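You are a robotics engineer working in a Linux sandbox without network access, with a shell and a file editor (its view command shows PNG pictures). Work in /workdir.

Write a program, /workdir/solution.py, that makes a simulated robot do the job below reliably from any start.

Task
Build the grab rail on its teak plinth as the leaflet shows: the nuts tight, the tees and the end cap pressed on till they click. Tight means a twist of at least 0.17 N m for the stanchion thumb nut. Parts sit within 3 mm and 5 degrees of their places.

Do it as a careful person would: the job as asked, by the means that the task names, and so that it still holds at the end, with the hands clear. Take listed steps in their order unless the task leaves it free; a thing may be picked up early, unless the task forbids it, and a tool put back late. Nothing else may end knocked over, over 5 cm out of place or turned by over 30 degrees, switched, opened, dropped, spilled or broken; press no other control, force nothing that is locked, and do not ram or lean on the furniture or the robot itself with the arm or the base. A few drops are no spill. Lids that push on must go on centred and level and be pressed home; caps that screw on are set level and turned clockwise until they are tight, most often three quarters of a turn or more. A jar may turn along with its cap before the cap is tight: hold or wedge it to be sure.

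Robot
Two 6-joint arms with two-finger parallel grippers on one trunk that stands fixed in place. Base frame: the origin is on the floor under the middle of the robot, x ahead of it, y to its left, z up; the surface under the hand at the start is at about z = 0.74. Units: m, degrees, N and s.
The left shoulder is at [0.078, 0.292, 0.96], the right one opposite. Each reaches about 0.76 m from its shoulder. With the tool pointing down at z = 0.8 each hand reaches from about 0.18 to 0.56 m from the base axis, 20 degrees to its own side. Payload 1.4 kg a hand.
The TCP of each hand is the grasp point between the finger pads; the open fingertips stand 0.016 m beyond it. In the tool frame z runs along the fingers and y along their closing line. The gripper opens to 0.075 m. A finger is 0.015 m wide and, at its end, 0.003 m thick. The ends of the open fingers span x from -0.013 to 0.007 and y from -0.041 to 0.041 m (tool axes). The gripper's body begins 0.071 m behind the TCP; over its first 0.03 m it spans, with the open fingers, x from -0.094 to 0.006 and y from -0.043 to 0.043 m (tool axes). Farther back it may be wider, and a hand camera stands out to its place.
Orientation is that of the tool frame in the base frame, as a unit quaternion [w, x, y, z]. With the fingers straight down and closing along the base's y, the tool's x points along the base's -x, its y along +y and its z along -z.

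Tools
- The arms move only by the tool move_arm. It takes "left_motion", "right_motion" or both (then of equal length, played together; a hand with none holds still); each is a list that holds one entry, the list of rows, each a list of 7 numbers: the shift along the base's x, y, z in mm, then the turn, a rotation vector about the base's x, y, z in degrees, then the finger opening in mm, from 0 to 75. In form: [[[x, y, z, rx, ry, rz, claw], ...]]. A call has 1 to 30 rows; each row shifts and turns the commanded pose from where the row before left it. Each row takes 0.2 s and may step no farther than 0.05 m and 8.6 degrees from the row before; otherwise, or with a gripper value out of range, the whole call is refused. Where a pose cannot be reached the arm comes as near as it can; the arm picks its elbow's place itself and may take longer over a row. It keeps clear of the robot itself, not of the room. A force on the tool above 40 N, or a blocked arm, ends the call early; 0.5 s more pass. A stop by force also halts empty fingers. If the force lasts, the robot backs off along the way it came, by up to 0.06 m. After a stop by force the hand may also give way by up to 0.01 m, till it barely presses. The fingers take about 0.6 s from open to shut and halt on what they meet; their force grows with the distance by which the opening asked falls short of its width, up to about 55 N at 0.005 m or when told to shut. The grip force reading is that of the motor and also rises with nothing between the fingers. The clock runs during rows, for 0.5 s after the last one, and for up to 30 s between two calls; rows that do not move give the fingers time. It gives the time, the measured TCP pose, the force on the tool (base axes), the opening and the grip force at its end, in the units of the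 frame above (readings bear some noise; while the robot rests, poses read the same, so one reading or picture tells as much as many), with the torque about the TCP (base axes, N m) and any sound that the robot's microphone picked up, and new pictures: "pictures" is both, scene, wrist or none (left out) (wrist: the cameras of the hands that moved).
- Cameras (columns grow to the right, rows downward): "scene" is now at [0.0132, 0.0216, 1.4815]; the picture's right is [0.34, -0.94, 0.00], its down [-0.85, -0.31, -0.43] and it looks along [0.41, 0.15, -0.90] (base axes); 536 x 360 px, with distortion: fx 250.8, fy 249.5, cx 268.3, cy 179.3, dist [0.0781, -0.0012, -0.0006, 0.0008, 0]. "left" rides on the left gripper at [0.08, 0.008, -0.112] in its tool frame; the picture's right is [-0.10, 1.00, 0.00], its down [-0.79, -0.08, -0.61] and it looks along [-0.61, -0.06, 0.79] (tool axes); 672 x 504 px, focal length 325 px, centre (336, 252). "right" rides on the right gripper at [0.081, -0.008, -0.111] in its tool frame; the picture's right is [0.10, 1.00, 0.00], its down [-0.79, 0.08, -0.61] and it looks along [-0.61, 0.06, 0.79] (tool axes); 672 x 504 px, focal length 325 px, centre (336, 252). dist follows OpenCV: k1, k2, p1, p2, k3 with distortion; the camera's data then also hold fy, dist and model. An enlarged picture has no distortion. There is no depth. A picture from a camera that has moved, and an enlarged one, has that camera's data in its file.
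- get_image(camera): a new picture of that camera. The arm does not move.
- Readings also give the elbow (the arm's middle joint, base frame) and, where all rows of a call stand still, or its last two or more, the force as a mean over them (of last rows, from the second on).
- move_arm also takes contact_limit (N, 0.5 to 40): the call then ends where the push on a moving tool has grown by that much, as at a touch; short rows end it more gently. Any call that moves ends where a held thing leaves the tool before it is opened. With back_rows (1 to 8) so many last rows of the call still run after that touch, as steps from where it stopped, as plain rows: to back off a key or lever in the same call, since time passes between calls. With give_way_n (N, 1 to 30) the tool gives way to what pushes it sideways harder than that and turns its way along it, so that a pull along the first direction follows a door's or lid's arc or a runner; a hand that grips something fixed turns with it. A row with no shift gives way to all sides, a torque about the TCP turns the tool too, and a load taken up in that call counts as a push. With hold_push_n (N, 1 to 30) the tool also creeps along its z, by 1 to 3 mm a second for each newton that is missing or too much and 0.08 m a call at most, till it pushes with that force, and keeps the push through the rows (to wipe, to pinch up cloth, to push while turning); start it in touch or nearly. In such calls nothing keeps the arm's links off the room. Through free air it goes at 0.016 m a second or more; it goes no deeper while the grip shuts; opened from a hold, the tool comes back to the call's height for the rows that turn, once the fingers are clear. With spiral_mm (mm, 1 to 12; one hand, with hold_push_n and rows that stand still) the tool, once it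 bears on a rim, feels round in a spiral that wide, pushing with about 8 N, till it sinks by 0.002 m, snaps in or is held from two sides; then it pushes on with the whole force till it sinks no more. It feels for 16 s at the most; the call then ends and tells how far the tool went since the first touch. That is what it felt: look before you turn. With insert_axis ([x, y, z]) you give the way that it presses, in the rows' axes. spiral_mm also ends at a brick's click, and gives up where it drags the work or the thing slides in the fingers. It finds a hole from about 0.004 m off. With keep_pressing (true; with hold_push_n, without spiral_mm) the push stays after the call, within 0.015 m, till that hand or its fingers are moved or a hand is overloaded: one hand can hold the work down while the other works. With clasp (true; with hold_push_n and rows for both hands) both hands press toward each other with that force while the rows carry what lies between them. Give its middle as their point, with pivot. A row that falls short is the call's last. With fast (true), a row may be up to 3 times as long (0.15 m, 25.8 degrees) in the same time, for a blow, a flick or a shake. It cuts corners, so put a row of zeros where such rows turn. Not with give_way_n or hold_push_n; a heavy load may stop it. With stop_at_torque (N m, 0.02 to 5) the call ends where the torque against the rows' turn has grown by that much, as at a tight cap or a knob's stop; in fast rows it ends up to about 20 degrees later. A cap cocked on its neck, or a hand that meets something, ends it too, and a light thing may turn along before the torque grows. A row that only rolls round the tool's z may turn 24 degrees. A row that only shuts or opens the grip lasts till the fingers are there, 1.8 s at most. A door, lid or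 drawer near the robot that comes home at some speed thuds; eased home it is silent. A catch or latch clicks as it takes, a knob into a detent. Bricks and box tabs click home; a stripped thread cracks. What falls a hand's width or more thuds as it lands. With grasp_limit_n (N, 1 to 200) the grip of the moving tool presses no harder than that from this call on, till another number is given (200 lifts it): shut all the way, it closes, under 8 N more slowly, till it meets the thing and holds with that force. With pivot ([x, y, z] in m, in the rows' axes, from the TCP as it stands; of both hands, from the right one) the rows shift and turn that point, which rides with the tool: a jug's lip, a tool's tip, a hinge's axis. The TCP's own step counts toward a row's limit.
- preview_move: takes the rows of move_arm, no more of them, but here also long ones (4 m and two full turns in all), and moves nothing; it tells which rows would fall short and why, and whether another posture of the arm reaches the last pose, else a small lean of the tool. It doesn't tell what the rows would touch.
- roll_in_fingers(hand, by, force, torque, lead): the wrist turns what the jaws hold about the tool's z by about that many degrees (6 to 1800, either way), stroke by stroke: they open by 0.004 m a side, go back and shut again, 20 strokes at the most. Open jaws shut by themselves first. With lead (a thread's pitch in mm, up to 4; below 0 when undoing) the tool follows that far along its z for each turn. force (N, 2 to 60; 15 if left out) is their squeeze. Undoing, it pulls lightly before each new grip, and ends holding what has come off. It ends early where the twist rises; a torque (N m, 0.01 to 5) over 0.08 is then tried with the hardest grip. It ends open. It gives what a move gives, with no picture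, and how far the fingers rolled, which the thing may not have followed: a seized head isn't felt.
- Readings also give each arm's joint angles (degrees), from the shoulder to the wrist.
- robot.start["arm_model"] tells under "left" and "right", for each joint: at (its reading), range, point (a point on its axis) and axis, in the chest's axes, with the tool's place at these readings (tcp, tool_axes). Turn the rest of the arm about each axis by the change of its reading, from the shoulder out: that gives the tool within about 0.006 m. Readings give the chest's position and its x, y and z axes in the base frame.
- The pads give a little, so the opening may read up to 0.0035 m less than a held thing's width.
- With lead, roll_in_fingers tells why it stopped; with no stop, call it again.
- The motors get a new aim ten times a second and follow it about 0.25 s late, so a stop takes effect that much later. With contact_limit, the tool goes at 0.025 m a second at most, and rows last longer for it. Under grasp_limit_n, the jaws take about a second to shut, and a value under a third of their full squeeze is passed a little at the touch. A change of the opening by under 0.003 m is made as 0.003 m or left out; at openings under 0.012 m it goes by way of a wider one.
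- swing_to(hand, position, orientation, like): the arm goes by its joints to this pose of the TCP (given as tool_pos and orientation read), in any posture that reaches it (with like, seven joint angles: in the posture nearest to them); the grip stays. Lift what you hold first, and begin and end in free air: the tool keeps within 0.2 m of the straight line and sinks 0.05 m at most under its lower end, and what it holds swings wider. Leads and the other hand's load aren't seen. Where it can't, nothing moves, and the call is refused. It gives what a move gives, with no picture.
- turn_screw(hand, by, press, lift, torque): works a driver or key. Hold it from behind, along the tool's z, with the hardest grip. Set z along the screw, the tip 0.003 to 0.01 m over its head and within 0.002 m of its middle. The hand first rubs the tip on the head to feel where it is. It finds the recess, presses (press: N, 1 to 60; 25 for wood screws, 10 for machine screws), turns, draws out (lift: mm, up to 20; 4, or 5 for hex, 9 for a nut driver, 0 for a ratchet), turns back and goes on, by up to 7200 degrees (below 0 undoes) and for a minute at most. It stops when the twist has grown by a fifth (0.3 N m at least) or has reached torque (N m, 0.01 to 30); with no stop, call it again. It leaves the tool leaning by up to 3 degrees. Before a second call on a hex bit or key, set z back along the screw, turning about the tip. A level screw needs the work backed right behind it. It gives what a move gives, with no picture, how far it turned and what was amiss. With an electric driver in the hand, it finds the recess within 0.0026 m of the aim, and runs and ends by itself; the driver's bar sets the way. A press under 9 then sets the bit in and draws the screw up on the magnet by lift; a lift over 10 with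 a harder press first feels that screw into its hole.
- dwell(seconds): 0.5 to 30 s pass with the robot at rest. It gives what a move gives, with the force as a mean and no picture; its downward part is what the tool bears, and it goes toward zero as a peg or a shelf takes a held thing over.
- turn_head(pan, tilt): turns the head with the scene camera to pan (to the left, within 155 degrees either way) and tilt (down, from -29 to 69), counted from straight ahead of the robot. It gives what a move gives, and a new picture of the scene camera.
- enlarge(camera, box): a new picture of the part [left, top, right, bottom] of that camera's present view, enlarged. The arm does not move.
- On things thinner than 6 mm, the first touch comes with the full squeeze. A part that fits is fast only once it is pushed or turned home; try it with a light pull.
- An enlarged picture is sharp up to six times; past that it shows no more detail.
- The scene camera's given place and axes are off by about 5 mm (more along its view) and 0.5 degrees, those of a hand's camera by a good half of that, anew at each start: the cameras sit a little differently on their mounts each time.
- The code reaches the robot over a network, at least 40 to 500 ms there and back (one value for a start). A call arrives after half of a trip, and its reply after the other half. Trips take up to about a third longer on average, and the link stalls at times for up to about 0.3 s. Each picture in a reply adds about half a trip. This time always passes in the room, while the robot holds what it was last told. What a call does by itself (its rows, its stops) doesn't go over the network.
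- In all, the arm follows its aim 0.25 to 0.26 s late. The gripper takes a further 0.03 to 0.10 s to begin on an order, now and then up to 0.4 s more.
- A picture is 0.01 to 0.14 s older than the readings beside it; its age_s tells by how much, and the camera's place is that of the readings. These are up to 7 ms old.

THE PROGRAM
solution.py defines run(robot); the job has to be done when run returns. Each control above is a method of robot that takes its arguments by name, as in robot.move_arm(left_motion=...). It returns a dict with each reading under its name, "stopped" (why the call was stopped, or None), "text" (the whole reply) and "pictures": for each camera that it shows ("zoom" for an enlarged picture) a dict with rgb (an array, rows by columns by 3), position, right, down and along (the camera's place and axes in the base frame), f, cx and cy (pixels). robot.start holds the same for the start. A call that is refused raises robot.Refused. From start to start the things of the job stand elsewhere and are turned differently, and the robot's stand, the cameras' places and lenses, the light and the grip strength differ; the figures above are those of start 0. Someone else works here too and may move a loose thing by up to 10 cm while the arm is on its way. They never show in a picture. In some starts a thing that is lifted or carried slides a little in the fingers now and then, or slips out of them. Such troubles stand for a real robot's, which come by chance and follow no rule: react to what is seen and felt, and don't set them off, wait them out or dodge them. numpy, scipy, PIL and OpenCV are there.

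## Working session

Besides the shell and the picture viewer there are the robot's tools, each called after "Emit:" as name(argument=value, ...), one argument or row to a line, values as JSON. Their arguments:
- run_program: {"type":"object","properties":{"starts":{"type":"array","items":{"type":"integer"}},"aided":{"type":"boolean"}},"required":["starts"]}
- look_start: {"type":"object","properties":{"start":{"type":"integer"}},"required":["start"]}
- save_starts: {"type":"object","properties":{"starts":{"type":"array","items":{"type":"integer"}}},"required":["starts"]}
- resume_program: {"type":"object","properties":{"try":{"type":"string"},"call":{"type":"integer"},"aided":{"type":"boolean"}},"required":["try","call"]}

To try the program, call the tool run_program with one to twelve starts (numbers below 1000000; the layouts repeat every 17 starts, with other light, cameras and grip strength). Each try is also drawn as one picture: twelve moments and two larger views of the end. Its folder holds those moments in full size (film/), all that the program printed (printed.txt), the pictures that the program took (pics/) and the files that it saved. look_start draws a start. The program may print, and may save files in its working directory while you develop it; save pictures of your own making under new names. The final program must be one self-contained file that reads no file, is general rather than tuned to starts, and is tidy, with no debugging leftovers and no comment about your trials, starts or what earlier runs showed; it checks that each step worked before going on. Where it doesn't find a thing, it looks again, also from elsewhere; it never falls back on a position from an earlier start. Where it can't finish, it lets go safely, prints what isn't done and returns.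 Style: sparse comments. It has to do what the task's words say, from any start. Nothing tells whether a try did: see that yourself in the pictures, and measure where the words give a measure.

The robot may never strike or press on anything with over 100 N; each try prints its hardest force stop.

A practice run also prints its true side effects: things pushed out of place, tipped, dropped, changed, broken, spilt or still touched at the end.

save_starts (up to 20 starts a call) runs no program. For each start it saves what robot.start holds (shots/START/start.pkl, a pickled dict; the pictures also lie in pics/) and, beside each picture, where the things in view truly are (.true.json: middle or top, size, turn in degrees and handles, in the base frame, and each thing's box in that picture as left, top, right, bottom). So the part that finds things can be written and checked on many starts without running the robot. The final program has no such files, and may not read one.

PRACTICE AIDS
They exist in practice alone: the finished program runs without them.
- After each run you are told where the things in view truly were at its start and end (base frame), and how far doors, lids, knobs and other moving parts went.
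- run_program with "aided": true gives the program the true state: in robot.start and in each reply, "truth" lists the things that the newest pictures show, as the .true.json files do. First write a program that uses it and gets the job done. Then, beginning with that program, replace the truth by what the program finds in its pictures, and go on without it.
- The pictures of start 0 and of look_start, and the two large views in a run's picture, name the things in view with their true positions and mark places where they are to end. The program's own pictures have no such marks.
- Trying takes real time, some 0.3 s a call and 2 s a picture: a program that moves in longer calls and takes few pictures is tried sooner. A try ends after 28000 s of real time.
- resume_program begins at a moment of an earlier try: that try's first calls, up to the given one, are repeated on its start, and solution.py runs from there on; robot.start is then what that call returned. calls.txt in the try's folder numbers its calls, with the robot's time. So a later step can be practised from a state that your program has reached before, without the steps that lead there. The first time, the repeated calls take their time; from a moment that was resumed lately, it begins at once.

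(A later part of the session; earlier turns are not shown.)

```bash
cd /workdir && cat src/j_job.py src/k_rail.py
```

```text
# ---------------------------------------------------------------- the steps of the leaflet

STUDS = box((50, -50), (0,), (0,))
NUT_START = 41.0


def turns(seat, axis, angles):
    return [seat @ turn(axis, angle) for angle in angles]


class Stanchions(Work):
    def at_seat(self, name, seat):
        for thing in self.world.all(name):
            if thing.seat is not None and norm((thing.seat - seat)[:2, 3]) < 10 * MM:
                return thing

    def make_room(self):
        """Slides the plinth away from the robot if the hands could not turn the near nuts."""
        world = self.world
        T = world.plinth.pose
        if apply(T, box((-50,), (-100, 100), (0,)))[:, 0].min() > 0.238:
            return
        rest = world.one('rest')
        farthest = apply(rest.pose, REST.points)[:, 0].min() - PLINTH.high[0] + 40 * MM
        goal = pose((min(0.308, farthest), T[1, 3], TABLE))
        self.drag([goal, shift(-10 * MM) @ goal])
        self.survey()

    def drag(self, goals):
        """Takes the plinth by its far studs and slides it through these poses."""
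        world, grips = self.world, {}
        for arm, side in zip(self.arms, SIDES):
            obstacles = world.obstacles(arm, [world.plinth])
            options = []
            for yaw, pitch in itertools.product(range(-30, 46, 15), (-10, 0, 10)):
                grip = shift(50 * MM, side * 100 * MM, 36 * MM) @ turn(EZ, -side * yaw) @ pointing(EY, pitch) @ shift(0, 0, -8 * MM)
                q = arm.solve(np.array([shift(z=z) @ T @ grip for T in (world.plinth.pose, *goals) for z in (0, 40 * MM)]))
                if arm.room(q).min() > 3:
                    room = world.clearance(arm, q[:2], 30, obstacles, most=15 * MM).min() / MM
                    options.append((room + min(arm.room(q).min(), 12) - abs(pitch) / 4 - abs(yaw) / 10, grip))
            if not options:
                raise Failed('the plinth is out of reach')
            grips[arm] = max(options, key=lambda option: option[0])[1]
            arm.claw = 30
            self.travel(arm, arm.solve(shift(z=40 * MM) @ world.plinth.pose @ grips[arm]))
            self.measure(arm)
            self.run_up(arm, shift(z=22 * MM) @ world.plinth.pose @ grips[arm], -EZ)
            self.advance(arm, world.plinth.pose @ grips[arm])
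        for arm in self.arms:
            self.set_claw(arm, 0)
        note('studs', [arm.width for arm in self.arms])
        if min(arm.width for arm in self.arms) < 2:
            raise Missing('the fingers missed a stud')
        for goal in goals:
            lag = np.zeros((2, 3))
            for _ in range(3):
                paths = self.lines({arm: shift(*more) @ goal @ grips[arm] for arm, more in zip(self.arms, lag)}, 4)
                self.play({arm: arm.lead(path) for arm, path in paths.items()})
                studs = np.array([arm.tool()[:3, 3] - (goal @ grips[arm])[:3, 3] for arm in self.arms]) * (1, 1, 0)
                note('drag', studs.ravel() / MM, [arm.force for arm in self.arms])
                if np.abs(studs[:, 0]).max() < 2.5 * MM:
                    break
                lag = np.clip(lag - studs * (1, 0, 0), -20 * MM, 20 * MM)
        self.play({arm: arm.q[None] for arm in self.arms})
        world.plinth.pose = goals[-1]
        self.sight.calibrator.forget_place(goals[-1], 8, 3)
        for arm in self.arms:
            self.set_claw(arm, 30)
            self.rise(arm, 45 * MM)
            self.measure(arm)

    def lay(self, name, side):
        """Puts a pad or a stanchion over a pair of studs."""
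        height = PLINTH_TOP if name == 'pad' else PAD_TOP
        drop = STUD_TOP - height
        arm, seat = self.bring(name, turns(shift(0, side * 100 * MM, height * MM), EZ, (0, 180)), EZ, drop + 20, 21)
        self.enter(arm, seat, EZ, drop, 6, STUDS)
        self.advance(arm, self.tool_for(arm, seat, (0, 0, -2)), 3)
        self.leave(arm, seat)

    def set_nut(self, stud):
        drop = STUD_TOP - NUT_START
        arm, seat = self.bring('nut', turns(shift(*stud[:2], NUT_START * MM), EZ, range(0, 360, 20)), EZ, drop + 20, 26)
        self.enter(arm, seat, EZ, drop, 5, np.zeros((1, 3)))
        self.leave(arm, seat, (0, 3))

    def fasten(self, stud):
        if not self.at_seat('nut', shift(*stud)):
            self.set_nut(stud)
        self.screw(stud)

    def set_tee(self, side):
        drop = POST_TOP + 35 - RAIL_HEIGHT
        arm, seat = self.bring('tee', turns(shift(0, side * 100 * MM, RAIL_HEIGHT * MM), EZ, (0, 180)), EZ, drop + 20, 12)
        self.enter(arm, seat, EZ, drop, 6, box((0,), (-20, 20), (-35,)))
        self.advance(arm, self.tool_for(arm, seat, (0, 0, 4)), 2.5)
        if not self.press({arm: self.tool_for(arm, seat, (0, 0, 2))}, {arm: -38 * EZ}):
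            raise Failed('a tee does not click')
        self.leave(arm, seat, (0, 6))

    def nut_tool(self, nut, yaw, pitch):
        """The tool pose that pinches a nut on its stud, with the fingertips clear of the plate."""
        T = shift(*nut.seat[:3, 3]) @ shift(z=9 * MM) @ turn(EZ, yaw) @ pointing(EY, pitch) @ shift(MM, 0, -10 * MM)
        T[2, 3] += nut.seat[2, 3] + (6 - pitch / 10) * MM - apply(T, FINGERTIPS)[:, 2].min()
        return self.world.plinth.pose @ T

    def stroke_window(self, nut):
        """The arm, its pitch and the first and last heading of the longest handy stroke."""
        yaws, options = np.arange(-180, 181, 3), []
        seat, nut.seat = nut.seat, shift(*nut.seat[:2, 3], PLATE_TOP * MM)
        for arm, pitch in itertools.product(self.arms, (-10, 0, 10, 20, 30)):
            tools = np.array([self.nut_tool(nut, yaw, pitch) for yaw in yaws])
            q = arm.solve(tools)
            good = (arm.room(q) > 3.5) & (arm.room(arm.solve(shift(z=32 * MM) @ tools)) > 1)
            if good.any():
                obstacles = self.world.obstacles(arm, [nut], alone=True)
                good[good] = self.world.clearance(arm, q[good], 31, obstacles, most=8 * MM) > 2 * MM
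            for first, last in np.flatnonzero(np.diff(np.r_[0, good, 0])).reshape(-1, 2) - (0, 1):
                while last - first > 46:
                    first, last = (first + 1, last) if abs(q[first, 5]) > abs(q[last, 5]) else (first, last - 1)
                span = yaws[last] - yaws[first]
                stretch = max(0, 30 - arm.room(q[first:last + 1] * (1, 1, 1, 1, 1, 0)).min()) / 100
                options.append((span * (1 - abs(pitch) / 80 - stretch), span, arm, pitch, yaws[last], yaws[first]))
        nut.seat = seat
        options = [option for option in options if option[1] > 24]
        if not options:
            raise Failed('no room to turn a nut')
        return max(options, key=lambda option: option[0])[2:]

    def screw(self, stud):
        """Runs a nut down its stud, stroke by stroke, till its twist rises."""
        nut = self.at_seat('nut', shift(*stud))
        arm, pitch, first, last = self.stroke_window(nut)
        note('window', arm.name, pitch, first, last)
        self.park(self.other(arm))
        arm.claw = 36
        self.travel(arm, arm.solve(shift(z=25 * MM) @ self.nut_tool(nut, first, pitch)))
        self.measure(arm)
        self.run_up(arm, shift(z=14 * MM) @ self.nut_tool(nut, first, pitch), -EZ)
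        self.advance(arm, self.nut_tool(nut, first, pitch))
        trim, stops, turned_by = np.zeros(3), 0, (NUT_START - nut.seat[2, 3] / MM) * 360
        for stroke in itertools.count():
            yaws = np.linspace(first, last, math.ceil((first - last) / (13 if turned_by < 1900 else 7)) + 1)
            path = arm.solve(np.array([shift(*trim) @ self.nut_tool(nut, yaw, pitch) for yaw in yaws]))
            try:
                self.play({arm: np.c_[np.vstack([arm.aim, arm.lead(path[1:])]), [0] * len(yaws)]}, fast=True,
                          grasp_limit_n=40 if turned_by < 2700 else 200, stop_at_torque=0.3)
                stops = 0
            except Stopped as stop:
                if 'torque' not in str(stop):
                    raise
                stops += 1
            if abs(arm.width - 24) > 4:
                raise Missing('the fingers did not close on the nut')
            yaw = heading((inv(self.world.plinth.pose) @ arm.tool())[:3, 1]) - 90
            turned_by += wrap(first - yaw - 90) + 90
            nut.seat = shift(*stud[:2], max(PLATE_TOP, NUT_START - turned_by / 360) * MM)
            note('stroke', stroke, '%.0f' % turned_by, 'tq %.2f' % arm.torque[2], 'w %.1f' % arm.width, stops, nut_truth(nut))
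            if stops:
                self.set_claw(arm, 32)
                self.regain_step(arm)
                path = np.vstack([path[yaws > first - wrap(first - yaw - 90) - 91], arm.middle()])
            if stops >= (1 if turned_by > 1700 else 3) or turned_by > 3600:
                break
            self.play({arm: np.c_[np.vstack([arm.aim, arm.lead(path[-2::-1])]), [32] * len(path)]}, fast=True)
            trim += 0.4 * gap(arm.tool(), self.nut_tool(nut, first, pitch))[:3]
            if stroke % 6 == 5:
                self.sight.plinth(arm, self.look(arm))
        self.set_claw(arm, 36)
        self.withdraw(arm)
        T = self.seated(arm, nut, (0, 3, 6))
        note('nut seat', T is not None and T[:3, 3] / MM)
        if not stops or T is None or T[2, 3] > (PLATE_TOP + 3.5) * MM:
            nut.seat = shift(*stud[:2], NUT_START * MM)
            raise Failed('a nut is not tight')


# The tube's place is given by the y (mm) of its head's shoulder on the plinth.
TUBE_LENGTH, TUBE_HOME, CAP_HOME, CAP_DEPTH = 260, 120, -123, 17
TUBE_AT_TEE, TUBE_IN_GRIP, TUBE_BEARS_GRIP, TUBE_AT_LAST_TEE, TUBE_THROUGH = (y + TUBE_LENGTH for y in (120, 60, -45, -80, -100))
GRIP_ENDS = box((0,), (-76, 76), (0,))
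GRIP_SEARCH = [(0, 0), (0, 3.5), (0, -3.5), (3.5, 2), (-3.5, 2), (3.5, -2), (-3.5, -2), (0, 7), (0, -7)]


def on_rail(y):
    return shift(0, y * MM, RAIL_HEIGHT * MM)


class Rail(Stanchions):
    def tube_place(self):
        self.world.settle()
        return (inv(self.world.plinth.pose) @ self.world.one('tube').pose)[1, 3] / MM

    def in_line(self, arm, y):
        """The seat, in line with the tees and at that place, that is nearest to how a hand holds the tube or the grip."""
        R = (inv(self.world.plinth.pose) @ arm.tool() @ arm.load.grip)[:3, :3]
        return on_rail(y) @ pose(R=rot(np.cross(R[:, 1], EY) * np.sign(R[1, 1])) @ R)

    def tube_tool(self, y):
        """The pose of the left tool that holds the tube in the tees at that place."""
        return moved(self.tool_for(self.left, self.in_line(self.left, y)), self.left.drift)

    def face_tee(self, slant):
        """Turns the right hand's camera on the left tee, looking about so many degrees from above."""
        world, eye, views = self.world, self.right, []
        for swing, pitch, y, distance in itertools.product(range(0, 81, 20), range(-30, 41, 10), (130, 90), (0.19, 0.23, 0.27)):
            R = turn(EZ, swing) @ pointing(EY, pitch)
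            sight = R[:3, :3] @ eye.mount[:3, :3] @ (0, -0.35, 0.94)
            cost = abs(math.degrees(math.atan2(sight[0], -sight[2])) - slant) / 10 + 3 * abs(sight[1]) + 15 * distance + (130 - y) / 50
            views.append((cost, (world.plinth.pose @ on_rail(y))[:3, 3], pose(R=world.plinth.pose[:3, :3]) @ R, 0.37, distance))
        eye.claw = 75
        if not self.take_view(eye, views, world.obstacles(eye)):
            raise Failed('no place from which to watch the tube')

    def watch_tube(self, arm):
        self.check_load(arm)
        view = self.look(self.right)
        if not self.sight.plinth(self.right, view, learn=False):
            raise Missing('the plinth is not where it was')
        close = self.look(self.right, (self.world.plinth.pose @ on_rail(140))[:3, 3], 58 * MM)
        close.pose = view.pose
        if not self.sight.watched(arm, close):
            raise Missing('the tube is not in the fingers as it should be')

    def start_tube(self):
        """Puts the tube's tip into the left tee, while the right hand watches."""
        arm, seat = self.bring('tube', turns(on_rail(TUBE_AT_TEE), EY, range(-40, 41, 10)), EY, 28, 35, [self.left])
        arm.drift = np.zeros(6)
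        for _ in range(4):
            for slant in (55, 0, 55):
                self.face_tee(slant)
                self.watch_tube(arm)
            self.line_up(arm, seat, EY, 14, box((0,), (-TUBE_LENGTH, 40 - TUBE_LENGTH), (0,)), self.watch_tube)
            self.shove(TUBE_AT_TEE + 2)
            if self.shove(TUBE_AT_TEE - 13) > TUBE_AT_TEE - 7:
                self.wiggle(arm, self.tube_tool(TUBE_AT_TEE - 4), EY, 5 * MM)
            if self.shove(TUBE_AT_TEE - 18) < TUBE_AT_TEE - 9:
                return self.shove(TUBE_AT_TEE - 28)
            self.glide(arm, self.tube_tool(TUBE_AT_TEE + 22), 5)
        raise Failed('the tube does not go into the left tee')

    def shove(self, y):
        """Pushes the tube on toward that place; gives the place that it got to."""
        self.advance(self.left, self.tube_tool(y))
        note('shove', '%.0f %.1f' % (y, self.tube_place()), gap(self.tube_tool(y), self.left.tool()) / UNITS, self.left.force, self.right.force)
        return self.tube_place()

    def bring_grip(self, take=True):
        seats = [seat for end in turns(on_rail(0), EZ, (0, 180)) for seat in turns(end, EY, range(-40, 41, 10))]
        return self.bring('grip', seats, EZ, 55, 50, [self.right], take)

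    def hold_grip(self):
        """Holds the leather grip between the tees."""
        arm, seat = self.bring_grip()
        self.measure(arm)
        self.line_up(arm, seat, EZ, 37, GRIP_ENDS, within=1.5 * MM)
        self.advance(arm, self.tool_for(arm, seat, (0, 0, 6)))
        self.measure(arm)
        self.steady_grip(0, 0)

    def grip_error(self, offset=(0, 0, 0)):
        """How far (mm) the ends of the grip in the right hand are from their places, shifted by an offset."""
        arm = self.right
        self.measure(arm)
        error = (apply(inv(self.world.plinth.pose) @ arm.load.pose, GRIP_ENDS) - apply(self.in_line(arm, 0), GRIP_ENDS)) / MM - offset
        note('grip', offset, error.ravel(), arm.force)
        return np.abs(error).max()

    def steady_grip(self, x, z):
        """Holds the grip so many mm off the line of the tees, with the joints eased so that they do not creep on."""
        arm, seat = self.right, self.in_line(self.right, 0)
        for attempt in range(5):
            self.run_up(arm, self.tool_for(arm, seat, (x, 0, z)), -EZ, True)
            self.play({arm: arm.q[None]})
            if self.grip_error((x, 0, z)) < 1 + attempt ** 2 / 5:
                return
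        raise Failed('the grip does not go between the tees')

    def enter_grip(self):
        """Pushes the tube's tip into the grip; where it meets the rim, the grip is held a little elsewhere."""
        for x, z in GRIP_SEARCH[1:] + GRIP_SEARCH[:1]:
            if self.feed(TUBE_IN_GRIP, tries=1):
                if self.grip_error() < 11:
                    return
                self.shove(TUBE_AT_TEE - 28)
            else:
                self.shove(self.tube_place() + 10)
            self.steady_grip(x, z)
        raise Failed('the tube does not go into the grip')

    def stroke_end(self, tool, width, start):
        """How far the tube can be pushed from a place by a tool that has that pose in the tube's frame."""
        arm, world, tube = self.left, self.world, self.world.all('tube')
        places = np.r_[np.arange(start, TUBE_HOME, -8), TUBE_HOME]
        q = arm.solve(np.array([world.plinth.pose @ on_rail(y) @ tool for y in places]))
        good = arm.room(q) > 3
        for rows, alone in ((places > TUBE_THROUGH - 10, False), (places <= TUBE_THROUGH - 10, True)):
            if (rows & good).any():
                good[rows & good] = world.clearance(arm, q[rows & good], width, world.obstacles(arm, tube, alone), most=8 * MM) > 2.5 * MM
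        return places[max(0, np.argmin(np.r_[good, False]) - 1)]

    def retake_tube(self):
        """Pinches the tube, which lies in the tees, where it can be pushed farthest; by its head if that gets it home."""
        arm, world, tube = self.left, self.world, self.world.one('tube')
        place, obstacles, options = self.tube_place(), world.obstacles(arm, [tube]), []
        for (y, width), side, pitch, roll in itertools.product(((9, 29), (12, 29), (-22, 22), (-45, 22), (-70, 22)), SIDES,
                                                               range(-45, 46, 15), range(-30, 31, 15)):
            tool = shift(y=y * MM) @ turn(EY, roll) @ turn(EZ, side * 90) @ pointing(EY, pitch) @ shift(MM, 0, (-3 if y < 10 else -8) * MM)
            options.append(Grasp(tool, width, abs(pitch) / 30 + abs(roll) / 20 + (9 - y) / 5 * (y < 9) + (y > 9)))
        best, farthest = None, place - 15 if place > TUBE_HOME + 15 else math.inf
        for grasp in sorted(options, key=lambda grasp: grasp.cost):
            T = world.plinth.pose @ on_rail(place) @ grasp.tool
            q = arm.solve(np.array([T, drawn_back(T, 45 * MM)]))
            if arm.room(q).min() > 4 and world.clearance(arm, q, grasp.opening, obstacles, most=8 * MM).min() > 3 * MM:
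                end = self.stroke_end(grasp.tool, grasp.width, place)
                if end < farthest - 10 or end == TUBE_HOME:
                    best, farthest = grasp, end
                if end == TUBE_HOME:
                    break
        if not best:
            raise Failed('no way to push the tube on')
        note('retake', best.tool[:3, 3] / MM, best.tool[:3, 2], best.tool[:3, 0], farthest)
        arm.claw = best.opening
        self.travel(arm, arm.solve(drawn_back(world.plinth.pose @ on_rail(place) @ best.tool, 45 * MM)))
        self.sight.plinth(arm, self.look(arm))
        if not self.sight.in_tees(self.look(arm, tube.pose[:3, 3], 50 * MM), tube):
            raise Missing('the tube is not where it was')
        T = tube.pose @ best.tool
        self.run_up(arm, drawn_back(T, 25 * MM), T[:3, 2])
        self.run_up(arm, drawn_back(T, 25 * MM), T[:3, 2], again=True)
        self.advance(arm, T)
        self.set_claw(arm, 0)
        if abs(arm.width + 1 - best.width) > 4:
            raise Missing('the fingers did not close on the tube')
        arm.load, tube.grip, tube.seat = tube, inv(arm.tool()) @ tube.pose, None
        tube.grip[1, 3] = inv(best.tool)[1, 3]
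        arm.lag, arm.drift, arm.busy = np.zeros(6), np.zeros(6), True
        self.balance_tube()
        if place > TUBE_AT_LAST_TEE:
            self.shove(self.shove(self.tube_place()))
        return farthest

    def leave_tube(self):
        """Lets go of the tube; while most of it is outside, it tips in the left tee."""
        tube, place = self.left.load, self.tube_place()
        self.advance(self.left, self.tube_tool(place))
        self.release(self.left)
        self.left.busy = False
        tube.seat = on_rail(100) @ turn(EX, -np.interp(place, (235, 275, 320), (0, 1.5, 4.5))) @ shift(y=(place - 100) * MM)
        self.withdraw(self.left)

    def balance_tube(self):
        """Has the left hand bear so much that the tube does not tip in the left tee."""
        arm, place = self.left, self.tube_place()
        moment = arm.load.kind.weight * (place - 212) - 45 * (self.right.load is None)
        arm.weight = moment / (place + inv(arm.load.grip)[1, 3] / MM - 100) if place > TUBE_AT_LAST_TEE - 10 else 0.0
        arm.weight_at = np.zeros(3)

    def give_way(self, y):
        """Moves the line of the push to where the tees have drawn the hand, for a tube that is held askew jams."""
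        arm, aim, way = self.left, self.tube_tool(y), self.world.plinth.pose[:3, 1]
        J = arm.jacobian(arm.q, aim[:3, 3])
        error, bend = gap(aim, arm.tool()), J @ (J[:3].T @ way / STIFFNESS)
        error -= bend * (error[:3] @ way) / (bend[:3] @ way)
        most = np.array([6, 0, 6, 2, 0, 2]) * UNITS
        arm.drift = np.clip(arm.drift + 0.7 * error, -most, most)

    def free_grip(self):
        if self.right.load:
            self.right.busy = False
            self.let_go(self.right, on_rail(0))
            self.park(self.right)

    def feed(self, goal, tries=7):
        """Pushes the tube on in short steps, waggling it where it snags; False if it does not get there."""
        snags, aim = [], self.tube_place()
        while (place := self.tube_place()) > goal + 3:
            hard = aim < place - 9
            aim = max(aim - 11, place - 18, goal - max(0, place - aim))
            self.balance_tube()
            reached = self.shove(aim)
            if reached < TUBE_IN_GRIP + 4 and abs(reached - TUBE_AT_LAST_TEE) > 9:
                self.give_way(aim)
            if hard and reached > place - 2:
                snags, aim = [snag for snag in snags if snag < place + 12] + [place], place - 4
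                if len(snags) == tries:
                    return False
                self.shove(place + 2)
                if place < TUBE_BEARS_GRIP:
                    self.free_grip()
                    self.balance_tube()
                if self.right.load and len(snags) % 2:
                    self.wiggle(self.right, self.tool_for(self.right, self.in_line(self.right, 0)), EY, 3 * MM)
                else:
                    tee = self.world.plinth.pose @ on_rail(100)
                    self.wiggle(self.left, self.tube_tool(place), tee[:3, 1], (2.5 + 0.6 * len(snags)) * DEG, tee[:3, 3], 2.5 + len(snags) / 2)
        return True

    def thread_tube(self):
        """Pushes the tube through the left tee, the grip and the right tee, till its head is home."""
        left, right = self.arms
        if self.world.one('tube').seat is None:
            self.bring_grip(take=False)
            self.start_tube()
            left.busy = True
            try:
                self.attempt(self.hold_grip, tries=3)
                self.enter_grip()
            except Exception:
                left.busy = False
                if self.holds(left):
                    self.regain_step(left)
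                    self.glide(left, self.tube_tool(TUBE_AT_TEE + 5), 5)
                raise
            right.busy = True
        while True:
            if left.load:
                tool = inv(self.world.plinth.pose @ on_rail(self.tube_place())) @ self.tube_tool(self.tube_place())
                end = self.stroke_end(tool, left.width, self.tube_place())
            else:
                end = self.retake_tube()
            through = self.feed(max(end, TUBE_THROUGH))
            if through and end <= TUBE_THROUGH:
                self.free_grip()
                through = self.feed(max(end, TUBE_HOME + 8))
            if not through:
                raise Failed('the tube does not go through')
            if end == TUBE_HOME:
                return self.seat_tube()
            self.leave_tube()

    def seat_tube(self):
        """Pushes on till the head stops at the left tee, and takes that for its place."""
        for y in (TUBE_HOME - 4, TUBE_HOME - 14):
            self.shove(y)
        error = self.tube_place() - TUBE_HOME
        if abs(error) > 8:
            raise Failed('the tube does not go home')
        self.left.load.grip = self.left.load.grip @ shift(y=-error * MM)
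        self.shove(TUBE_HOME - 4)

    def back_tube(self):
        """Has the left hand hold the tube's head against the left tee."""
        if not self.left.load:
            self.park(self.right)
            self.retake_tube()
            self.seat_tube()

    def set_cap(self):
        """Presses the cap on while the left hand backs the tube's head."""
        seats = turns(on_rail(CAP_HOME) @ turn(EX, 90), EZ, range(0, 360, 10))
        if not self.left.load:
            self.bring('cap', seats, -EY, CAP_DEPTH + 20, 62, [self.right], False)
        self.back_tube()
        arm, seat = self.bring('cap', seats, -EY, CAP_DEPTH + 20, 62, [self.right])
        self.enter(arm, seat, -EY, CAP_DEPTH, 6, np.zeros((1, 3)))
        self.advance(arm, self.tool_for(arm, seat, (0, -4, 0)), 2.5)
        way = self.world.plinth.pose[:3, 1]
        if not self.press({arm: self.tool_for(arm, seat, (0, -2, 0)), self.left: self.tube_tool(TUBE_HOME)}, {arm: 42 * way, self.left: -44 * way}):
            raise Failed('the cap does not click')
        self.let_go(arm, seat)

    def inspect(self):
        """A close view of the rail from the head, placed by the plinth."""
        self.park(self.right)
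        region = apply(self.world.plinth.pose, box((-80, 80), (-160, 160), (0, 130)))
        view = scene_views(self.robot, 5, [region])[1][0]
        if not self.sight.plinth(None, view, learn=False):
            raise Missing('the plinth is not where it was')
        return view

    def centre_grip(self):
        """Slides the grip along the tube to the middle between the tees."""
        world, arm, grip = self.world, self.right, self.world.one('grip')
        for tries in range(6):
            offset = self.sight.grip_offset(self.inspect())
            if offset is None:
                raise Missing('the grip is not to be seen between the tees')
            if abs(offset) < 0.7 + 0.15 * tries:
                return
            self.back_tube()
            move = self.moves(grip, grip.pose, [(grip.pose, 0)], [arm], lift=10 * MM * EZ)
            if not move:
                raise Failed('the grip is out of reach')
            arm.claw = move.grasp.opening
            self.travel(arm, arm.solve(drawn_back(grip.pose @ move.grasp.tool, 45 * MM)))
            self.measure(arm)
            T, way = grip.pose @ move.grasp.tool, -np.sign(offset) * world.plinth.pose[:3, 1]
            self.glide(arm, T, 8)
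            for again in (False, True):
                self.run_up(arm, T, way, again)
            self.set_claw(arm, 0, grip.kind.squeeze)
            goal = shift(*(abs(offset) * MM * way)) @ arm.tool()
            for _ in range(4):
                self.advance(arm, goal, 1)
                note('nudge', gap(arm.tool(), goal)[:3] / MM, arm.force)
                if gap(arm.tool(), goal)[:3] @ way < 0.4 * MM:
                    break
            self.set_claw(arm, move.grasp.opening)
            self.withdraw(arm)
        raise Failed('the grip does not stay in the middle')

    def finish(self):
        """Centres the grip, takes both hands away and looks at the result."""
        self.centre_grip()
        if self.left.load:
            self.leave_tube()
        self.park(self.left)
        view, tube = self.inspect(), self.world.one('tube')
        tube.seat = on_rail(TUBE_HOME)
        offset, cap = self.sight.grip_offset(view), self.sight.seated(view, self.world.one('cap'), box((0,), (0, 3, -3), (0,)) / MM)
        note('RESULT', offset, cap is not None and cap[:3, 3] / MM)
        if offset is None or abs(offset) > 1.6:
            raise Failed('the grip has slid off the middle')
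        if cap is None or abs(cap[1, 3] / MM - CAP_HOME) > 2:
            self.back_tube()
            raise Failed('the tube and its cap are not home')

    def recover(self):
        left = self.left
        if left.busy and not self.holds(left):
            self.world.one('tube').seat = on_rail(self.tube_place()) if self.tube_place() < TUBE_IN_GRIP + 8 else None
            left.busy = False
        if left.busy and self.tube_place() < TUBE_IN_GRIP + 8:
            if not left.in_step:
                self.regain_step(left)
            self.leave_tube()
        super().recover()
```

```bash
cd /workdir && cat src/g_hands.py
```

```text
# ---------------------------------------------------------------- moving things

REACH = 0.715
PARK = np.array([0, -55, 138, 8, 90, 0]) * DEG


class Move:
    """An arm and a grasp that take a thing to a place."""

    def __init__(self, arm, grasp, place):
        self.arm, self.grasp, self.place = arm, grasp, place


def awkward(q):
    """The cost of a wrist that is wound far round, and of an arm that is folded so that its elbow stands out."""
    return (q[..., 5] / 3) ** 2 + (np.maximum(q[..., 2] - 135 * DEG, 0) / (20 * DEG)) ** 2


def drawn_back(T, distance):
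    return T @ shift(z=-distance)


class Hands(Body):
    def __init__(self, robot):
        super().__init__(robot)
        self.world = World(self.arms)
        self.sight = Sight(self, self.world)

    def other(self, arm):
        return self.right if arm is self.left else self.left

    def wake(self):
        """Folds both arms out of the scene camera's view; a hand that stands out to the side is lifted in over the stair rail."""
        for arm in self.arms:
            high = np.array([0, -35, 80, 0, 90, 0]) * DEG
            over = [arm.q + np.array([0, -18, 0, -25, 0, 0]) * DEG, np.r_[arm.q[0], high[1:]], high] if arm.q[0] < -10 * DEG else []
            self.follow(arm, over + [PARK])
            self.regain_step(arm)

    def travel(self, arm, q):
        if not arm.in_step:
            self.regain_step(arm)
        self.follow(arm, self.world.route(arm, q), rest=1)

    def park(self, arm, fold=0):
        q = PARK + np.array([0, 0, 0, fold, 0, 0]) * DEG
        if np.abs(arm.q - q).max() > 3 * DEG and not arm.busy:
            self.travel(arm, q)

    def lines(self, goals, length):
        """Joint paths on which the tools go straight, by at most that many mm a row."""
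        moves = {arm: gap(arm.tool(), T) for arm, T in goals.items()}
        count = max(math.ceil(max(norm(d[:3]) / (length * MM), norm(d[3:]) / (5 * DEG), 1)) for d in moves.values())
        paths = {arm: arm.solve(np.array([moved(arm.tool(), d * k / count) for k in range(1, count + 1)])) for arm, d in moves.items()}
        for arm, path in paths.items():
            if arm.room(path).min() < 0.5:
                raise Failed(f'the {arm.name} arm cannot reach')
        return paths

    def glide(self, arm, T, length=15):
        self.play({arm: arm.lead(self.lines({arm: T}, length)[arm])})

    def run_up(self, arm, T, way, again=False):
        """Comes to a pose along a way, with each joint on the side of its play on which going on will keep it.

        Done again, it makes up for the lag that the joints have shown so far."""
        q, behind = arm.solve(np.array([T, shift(*(-8 * MM * way)) @ T]))
        if arm.room(np.array([q, behind])).min() < 0.5:
            raise Failed(f'the {arm.name} arm cannot reach')
        if self.world.clearance(arm, q, None, [(shape, B, 0) for shape, B, _ in self.world.obstacles(arm)], most=0)[0] < -3 * MM:
            raise Failed(f'no room for the {arm.name} hand')
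        if not again:
            arm.sides, arm.lag, arm.run_ups = np.where(np.abs(q - behind) > 0.02 * DEG, np.sign(q - behind), 1), np.zeros(6), 0
        run = arm.sides * np.maximum(np.abs(q - behind), 0.6 * DEG)
        aim, back = arm.aims(q, arm.sides) + arm.lag, arm.aims(q - run, -arm.sides) + arm.lag
        first = np.linspace(arm.aim, back, 2 + int(norm(gap(arm.tool(), T)[:3]) / (12 * MM)))[1:]
        self.play({arm: np.vstack([first, back, aim - np.outer([0.9, 0.65, 0.4, 0.2, 0.07, 0], run)])})
        arm.motion, arm.run_ups = arm.sides.copy(), arm.run_ups + 1
        arm.lag = arm.lag + (q - arm.middle()) / (arm.run_ups + 0.4)
        lag_log(arm, 0)
        note('   run', arm.run_ups, gap(T, arm.tool())[:3] / MM, np.round((q - arm.middle()) * arm.sides / DEG * 100))

    def advance(self, arm, T, length=4):
        """Goes on after a run-up."""
        path, start = self.lines({arm: T}, length)[arm], arm.middle()
        path = np.vstack([path[:-1], (np.vstack([start, path])[-2] + 2 * path[-1]) / 3, path[-1]])
        aims = arm.aims(path, np.sign(path[-1] - start)) + arm.lag
        self.play({arm: np.where(np.abs(path[-1] - start) > 0.3 * DEG, aims, arm.aim + path - start)})

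    def strain(self, arm, T, force):
        """The aims at which the arm's soft joints press with a force, and without a twist, where the tool stands at T."""
        q = arm.solve(T)
        give = arm.jacobian(q, T[:3, 3])[:3].T @ force / STIFFNESS
        return arm.aims(q, np.clip(give / DEAD_BAND, -1, 1)) + give

    def set_claw(self, arm, opening, squeeze=200):
        arm.claw = opening
        self.play({arm: arm.aim[None]}, grasp_limit_n=squeeze)

    def rise(self, arm, height, along=EZ):
        """Lifts the hand, tipping it where the wrist has no more room."""
        q = arm.solve(shift(*(height * along)) @ arm.tool())
        if arm.room(q) > 1:
            self.glide(arm, shift(*(height * along)) @ arm.tool(), 12)
        elif not np.isnan(q).any():
            self.follow(arm, [np.clip(q, arm.limits[0] + 2 * DEG, arm.limits[1] - 2 * DEG)], length=12)
        else:
            self.follow(arm, [arm.middle() - np.array([0, height / 0.6, 0, 0, 0, 0])], length=12)

    def take_view(self, arm, views, obstacles):
        """Goes to the cheapest of the views (cost, target, tool orientation, height in the picture, distance) that it can."""
        for _, target, R, height, distance in sorted(views, key=lambda view: view[0]):
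            sight = arm.mount[:3, :3] @ np.array([0, -height, 1]) / math.hypot(height, 1)
            T = shift(*(target - R[:3, :3] @ (arm.mount[:3, 3] + distance * sight))) @ R
            q = arm.solve(T)
            if T[2, 3] > TABLE + 0.11 and arm.room(q) > 7 and self.world.clearance(arm, q, arm.claw, obstacles)[0] > 22 * MM:
                self.travel(arm, q)
                return True
        return False

    def calibrate(self, arm):
        """Looks at the plinth from several sides to learn where the arm truly is."""
        world, side = self.world, 1 if arm is self.left else -1
        self.park(self.other(arm))
        for swing, pitch, lean in ((0, 5, 0), (60, 5, 0), (25, 30, -20), (-60, 5, 0), (-10, 15, 25)):
            target = apply(world.plinth.pose, (0, side * 30 * MM, PLINTH_TOP * MM))
            bearing = heading(target - arm.points[0])
            views = [(2 * (1 - ease) + abs(tip) / 20 + abs(distance - 0.25) * 10, target,
                      turn(EZ, bearing + side * swing * ease) @ turn(EX, side * lean * ease) @ pointing(EY, pitch + tip), 0.38, distance)
                     for ease, tip, distance in itertools.product((1, 0.7, 0.4, 0), (0, -12, 12, -24, 24), (0.25, 0.22, 0.28))]
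            if self.take_view(arm, views, world.obstacles(arm)):
                view = self.look(arm)
                self.sight.fingers(arm, view)
                self.sight.plinth(arm, view, 35 * MM)
        if self.sight.calibrator.views[arm] < 3:
            raise Failed(f'the {arm.name} hand does not find the plinth')

    def within_reach(self, thing):
        """A thing's pose, drawn in if it seems to lie beyond the longest reach: so far out, places are known less well."""
        way = min((thing.middle - arm.points[0] for arm in self.arms), key=norm) * (1, 1, 0)
        return shift(*way * min(0, REACH / norm(way) - 1)) @ thing.pose

    def moves(self, thing, start, places, arms, lift=30 * MM * EZ, lean=70, margins=(5.5, 3.5, 2), accept=None):
        """The best move of a thing from a pose to one of the places (pose, cost), where the tool may lean so far; or None."""
        found = grasps(thing.kind, start)
        if not found or not places:
            return None
        tools, costs = np.array([grasp.tool for grasp in found]), np.array([grasp.cost for grasp in found])
        above = np.array([drawn_back(grasp.tool, grasp.over + 14 * MM) for grasp in found])
        ends = np.array([T for T, _ in places])[:, None] @ tools
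        upright = ends[..., 2, 2] < -math.cos(lean * DEG)
        up, options, poses = shift(z=4 * MM), [], {}
        for arm in (arm for arm in arms if not arm.busy):
            taking = arm.solve(np.stack([up @ start @ tools, start @ above, shift(z=22 * MM) @ start @ tools], -3))
            usable = np.flatnonzero((arm.room(taking).min(-1) > 2) & upright.any(0))
            if len(usable):
                T = ends[:, usable]
                giving = arm.solve(np.stack([up @ T, drawn_back(T, 30 * MM), shift(*lift) @ T], -3))
                room = arm.room(giving).min(-1) * upright[:, usable]
                cost = (costs[usable] + np.array([c for _, c in places])[:, None] + (10 / np.maximum(room, 1)) ** 1.5
                        + (8 / arm.room(taking[usable]).min(-1)) ** 1.5 + awkward(giving[..., 0, :]) + awkward(taking[usable, 0]))
                options += [(cost[p, g], arm, usable[g], p, taking[usable[g]], giving[p, g]) for p, g in zip(*np.nonzero(room > 4))]
                poses[arm] = self.world.obstacles(arm, [thing], alone=not self.other(arm).busy)
        options.sort(key=lambda option: option[0])
        known, accepted = {}, {}

        def clearance(arm, q, opening):
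            key = arm, np.round(q[0] / (0.7 * DEG)).tobytes()
            if key not in known:
                known[key] = self.world.clearance(arm, q, opening, poses[arm], most=8 * MM).min()
            return known[key]

        for margin in margins:
            for _, arm, g, p, taking, giving in options:
                grasp = found[g]
                if clearance(arm, taking, grasp.opening) < margin * MM:
                    continue
                if clearance(arm, giving, grasp.width + 8) < min(margin, 4) * MM:
                    continue
                if accept and p not in accepted:
                    accepted[p] = accept(settled(thing.kind, places[p][0]))
                if accepted.get(p, True):
                    return Move(arm, grasp, places[p][0])
        return None

    def approach(self, arm, thing, grasp):
        """Brings the open hand over a thing and measures it; False if it is not where it was thought to be."""
        self.park(self.other(arm))
        obstacles = self.world.obstacles(arm)
        T = thing.pose @ grasp.tool
        arm.claw = max(grasp.opening, 50)
        views = [arm.solve(drawn_back(T, grasp.over + distance * MM)) for distance in (58, 43, 28, 14)]
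        views = [q for q in views if arm.room(q) > 2]
        if not views:
            raise Failed(f'no place from which to look at the {thing.name}')
        self.travel(arm, views[int(np.argmax(self.world.clearance(arm, views, arm.claw, obstacles, most=20 * MM)))])
        before = thing.pose
        if not self.sight.loose(self.look_at(arm, thing, 28 * MM), thing, 22 * MM, 180 if thing.name == 'tee' else 20):
            raise Missing(f'the {thing.name} is not where it was')
        change = gap(before @ grasp.tool, thing.pose @ grasp.tool)
        return norm(change[:3]) < 6 * MM and norm(change[3:]) < 6 * DEG

    def pick(self, arm, thing, grasp):
        """Pinches a thing that the hand has approached, and lifts it a little."""
        arm.claw = grasp.opening
        T, over = self.within_reach(thing) @ grasp.tool, grasp.over
        self.run_up(arm, drawn_back(T, over), T[:3, 2])
        for _ in range(3):
            if not self.sight.loose(self.look_at(arm, thing), thing, 6 * MM, 5):
                raise Missing(f'the {thing.name} is not where it was')
            T = self.within_reach(thing) @ grasp.tool
            miss = norm(gap(arm.tool(), drawn_back(T, over))[:3])
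            if miss > 2 * MM:
                self.run_up(arm, drawn_back(T, over), T[:3, 2], again=True)
            if miss < 5 * MM:
                break
        self.advance(arm, T, 5)
        note('pick', thing.name, gap(T, arm.tool())[:3] / MM, arm.force, arm.q / DEG)
        if norm(gap(arm.tool(), T)[:3]) > 2 * MM:
            self.run_up(arm, T, T[:3, 2], again=True)
            note('pick again', gap(T, arm.tool())[:3] / MM, arm.force)
        if norm(gap(arm.tool(), T)[:3]) > 4 * MM:
            raise Failed(f'the fingers do not get round the {thing.name}')
        self.set_claw(arm, 0, thing.kind.squeeze)
        if abs(arm.width + 1 - grasp.width) > 4:
            raise Missing(f'the fingers did not close on the {thing.name}')
        grip = inv(arm.tool()) @ thing.pose
        pinch = inv(grasp.tool)
        grip[1, 3] = pinch[1, 3]
        arm.load, arm.way_out, arm.weight, arm.weight_at = thing, EZ, thing.kind.weight, apply(grip, thing.shape.middle)
        thing.grip, thing.seat, thing.share = grip, None, 0.8
        self.rise(arm, 22 * MM)
        self.check_load(arm)

    def check_load(self, arm):
        if not self.holds(arm):
            raise Missing(f'the {arm.load.name} has left the fingers')

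    def holds(self, arm):
        return arm.load is not None and arm.width > arm.load.kind.pinches[0][2] - 6

    def release(self, arm, extra=9):
        thing, tool = arm.load, arm.tool()
        thing.pose, arm.load = tool @ thing.grip, None
        self.set_claw(arm, min(75, arm.width + extra + 1))

    def measure(self, arm, load=True):
        """Sees the plinth, and the thing in the hand, with that hand's camera."""
        view = self.look(arm)
        if not self.sight.plinth(arm, view):
            raise Missing('the plinth is not where it was')
        if arm.load:
            self.check_load(arm)
            if load and not self.sight.held(arm, self.look_at(arm, arm.load) if arm.load.shape.radius < SMALL else view):
                raise Missing(f'the {arm.load.name} is not in the fingers as it should be')
        return view

    def seated(self, arm, thing, heights):
        """Measures the plinth and a thing on it, which may stand at these heights (mm) over its seat; gives its pose there, or None."""
        view = self.measure(arm)
        return self.sight.seated(self.look_at(arm, thing) if thing.shape.radius < SMALL else view, thing, [(0, 0, z) for z in heights])

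    def tool_for(self, arm, seat, offset=(0, 0, 0)):
        """The tool pose that puts its load at a seat on the plinth, shifted by an offset in mm."""
        return self.world.plinth.pose @ shift(*np.multiply(offset, MM)) @ seat @ inv(arm.load.grip)

    def line_up(self, arm, seat, way, distance, points, measure=None, within=1.0 * MM):
        """Brings the held thing to a distance (mm) from its seat, back along a way, with its points in line with their places."""
        for attempt in range(4):
            self.run_up(arm, self.tool_for(arm, seat, way * distance), -self.world.plinth.pose[:3, :3] @ way, attempt > 0)
            (measure or self.measure)(arm)
            error = apply(inv(self.world.plinth.pose) @ arm.load.pose, points) - apply(seat, points)
            note('line_up', attempt, error.ravel() / MM, gap(inv(self.world.plinth.pose) @ arm.load.pose, seat)[3:] / DEG)
            if np.linalg.norm(error - np.outer(error @ way, way), axis=1).max() < within * (1 + attempt / 3):
                break

    def height_over(self, arm, seat, way=EZ):
        self.world.settle()
        return ((inv(self.world.plinth.pose) @ arm.load.pose)[:3, 3] - seat[:3, 3]) @ way / MM

    def wiggle(self, arm, T, way, radius, pivot=None, push=0.0):
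        """Moves the tool round a pose in a spiral, pushing against a way with so many N; about a pivot, the radius is an angle."""
        u = np.cross(way, EX if abs(way[0]) < 0.7 else EZ)
        s = np.linspace(0, 1, 26)
        ring = radius * np.sqrt(s) * np.exp(1j * 2 * math.pi * 3.2 * np.sqrt(s))
        offsets = [z.real * u + z.imag * np.cross(way, u) for z in (*ring, ring[-1] / 2, 0j)]
        moves = [shift(*offset) if pivot is None else pose(pivot, rot(offset)) @ pose(-pivot) for offset in offsets]
        give = arm.jacobian(arm.q, T[:3, 3])[:3].T @ way * -push / STIFFNESS
        self.play({arm: arm.lead(arm.solve(np.array(moves) @ T)) + arm.lag + give})
```

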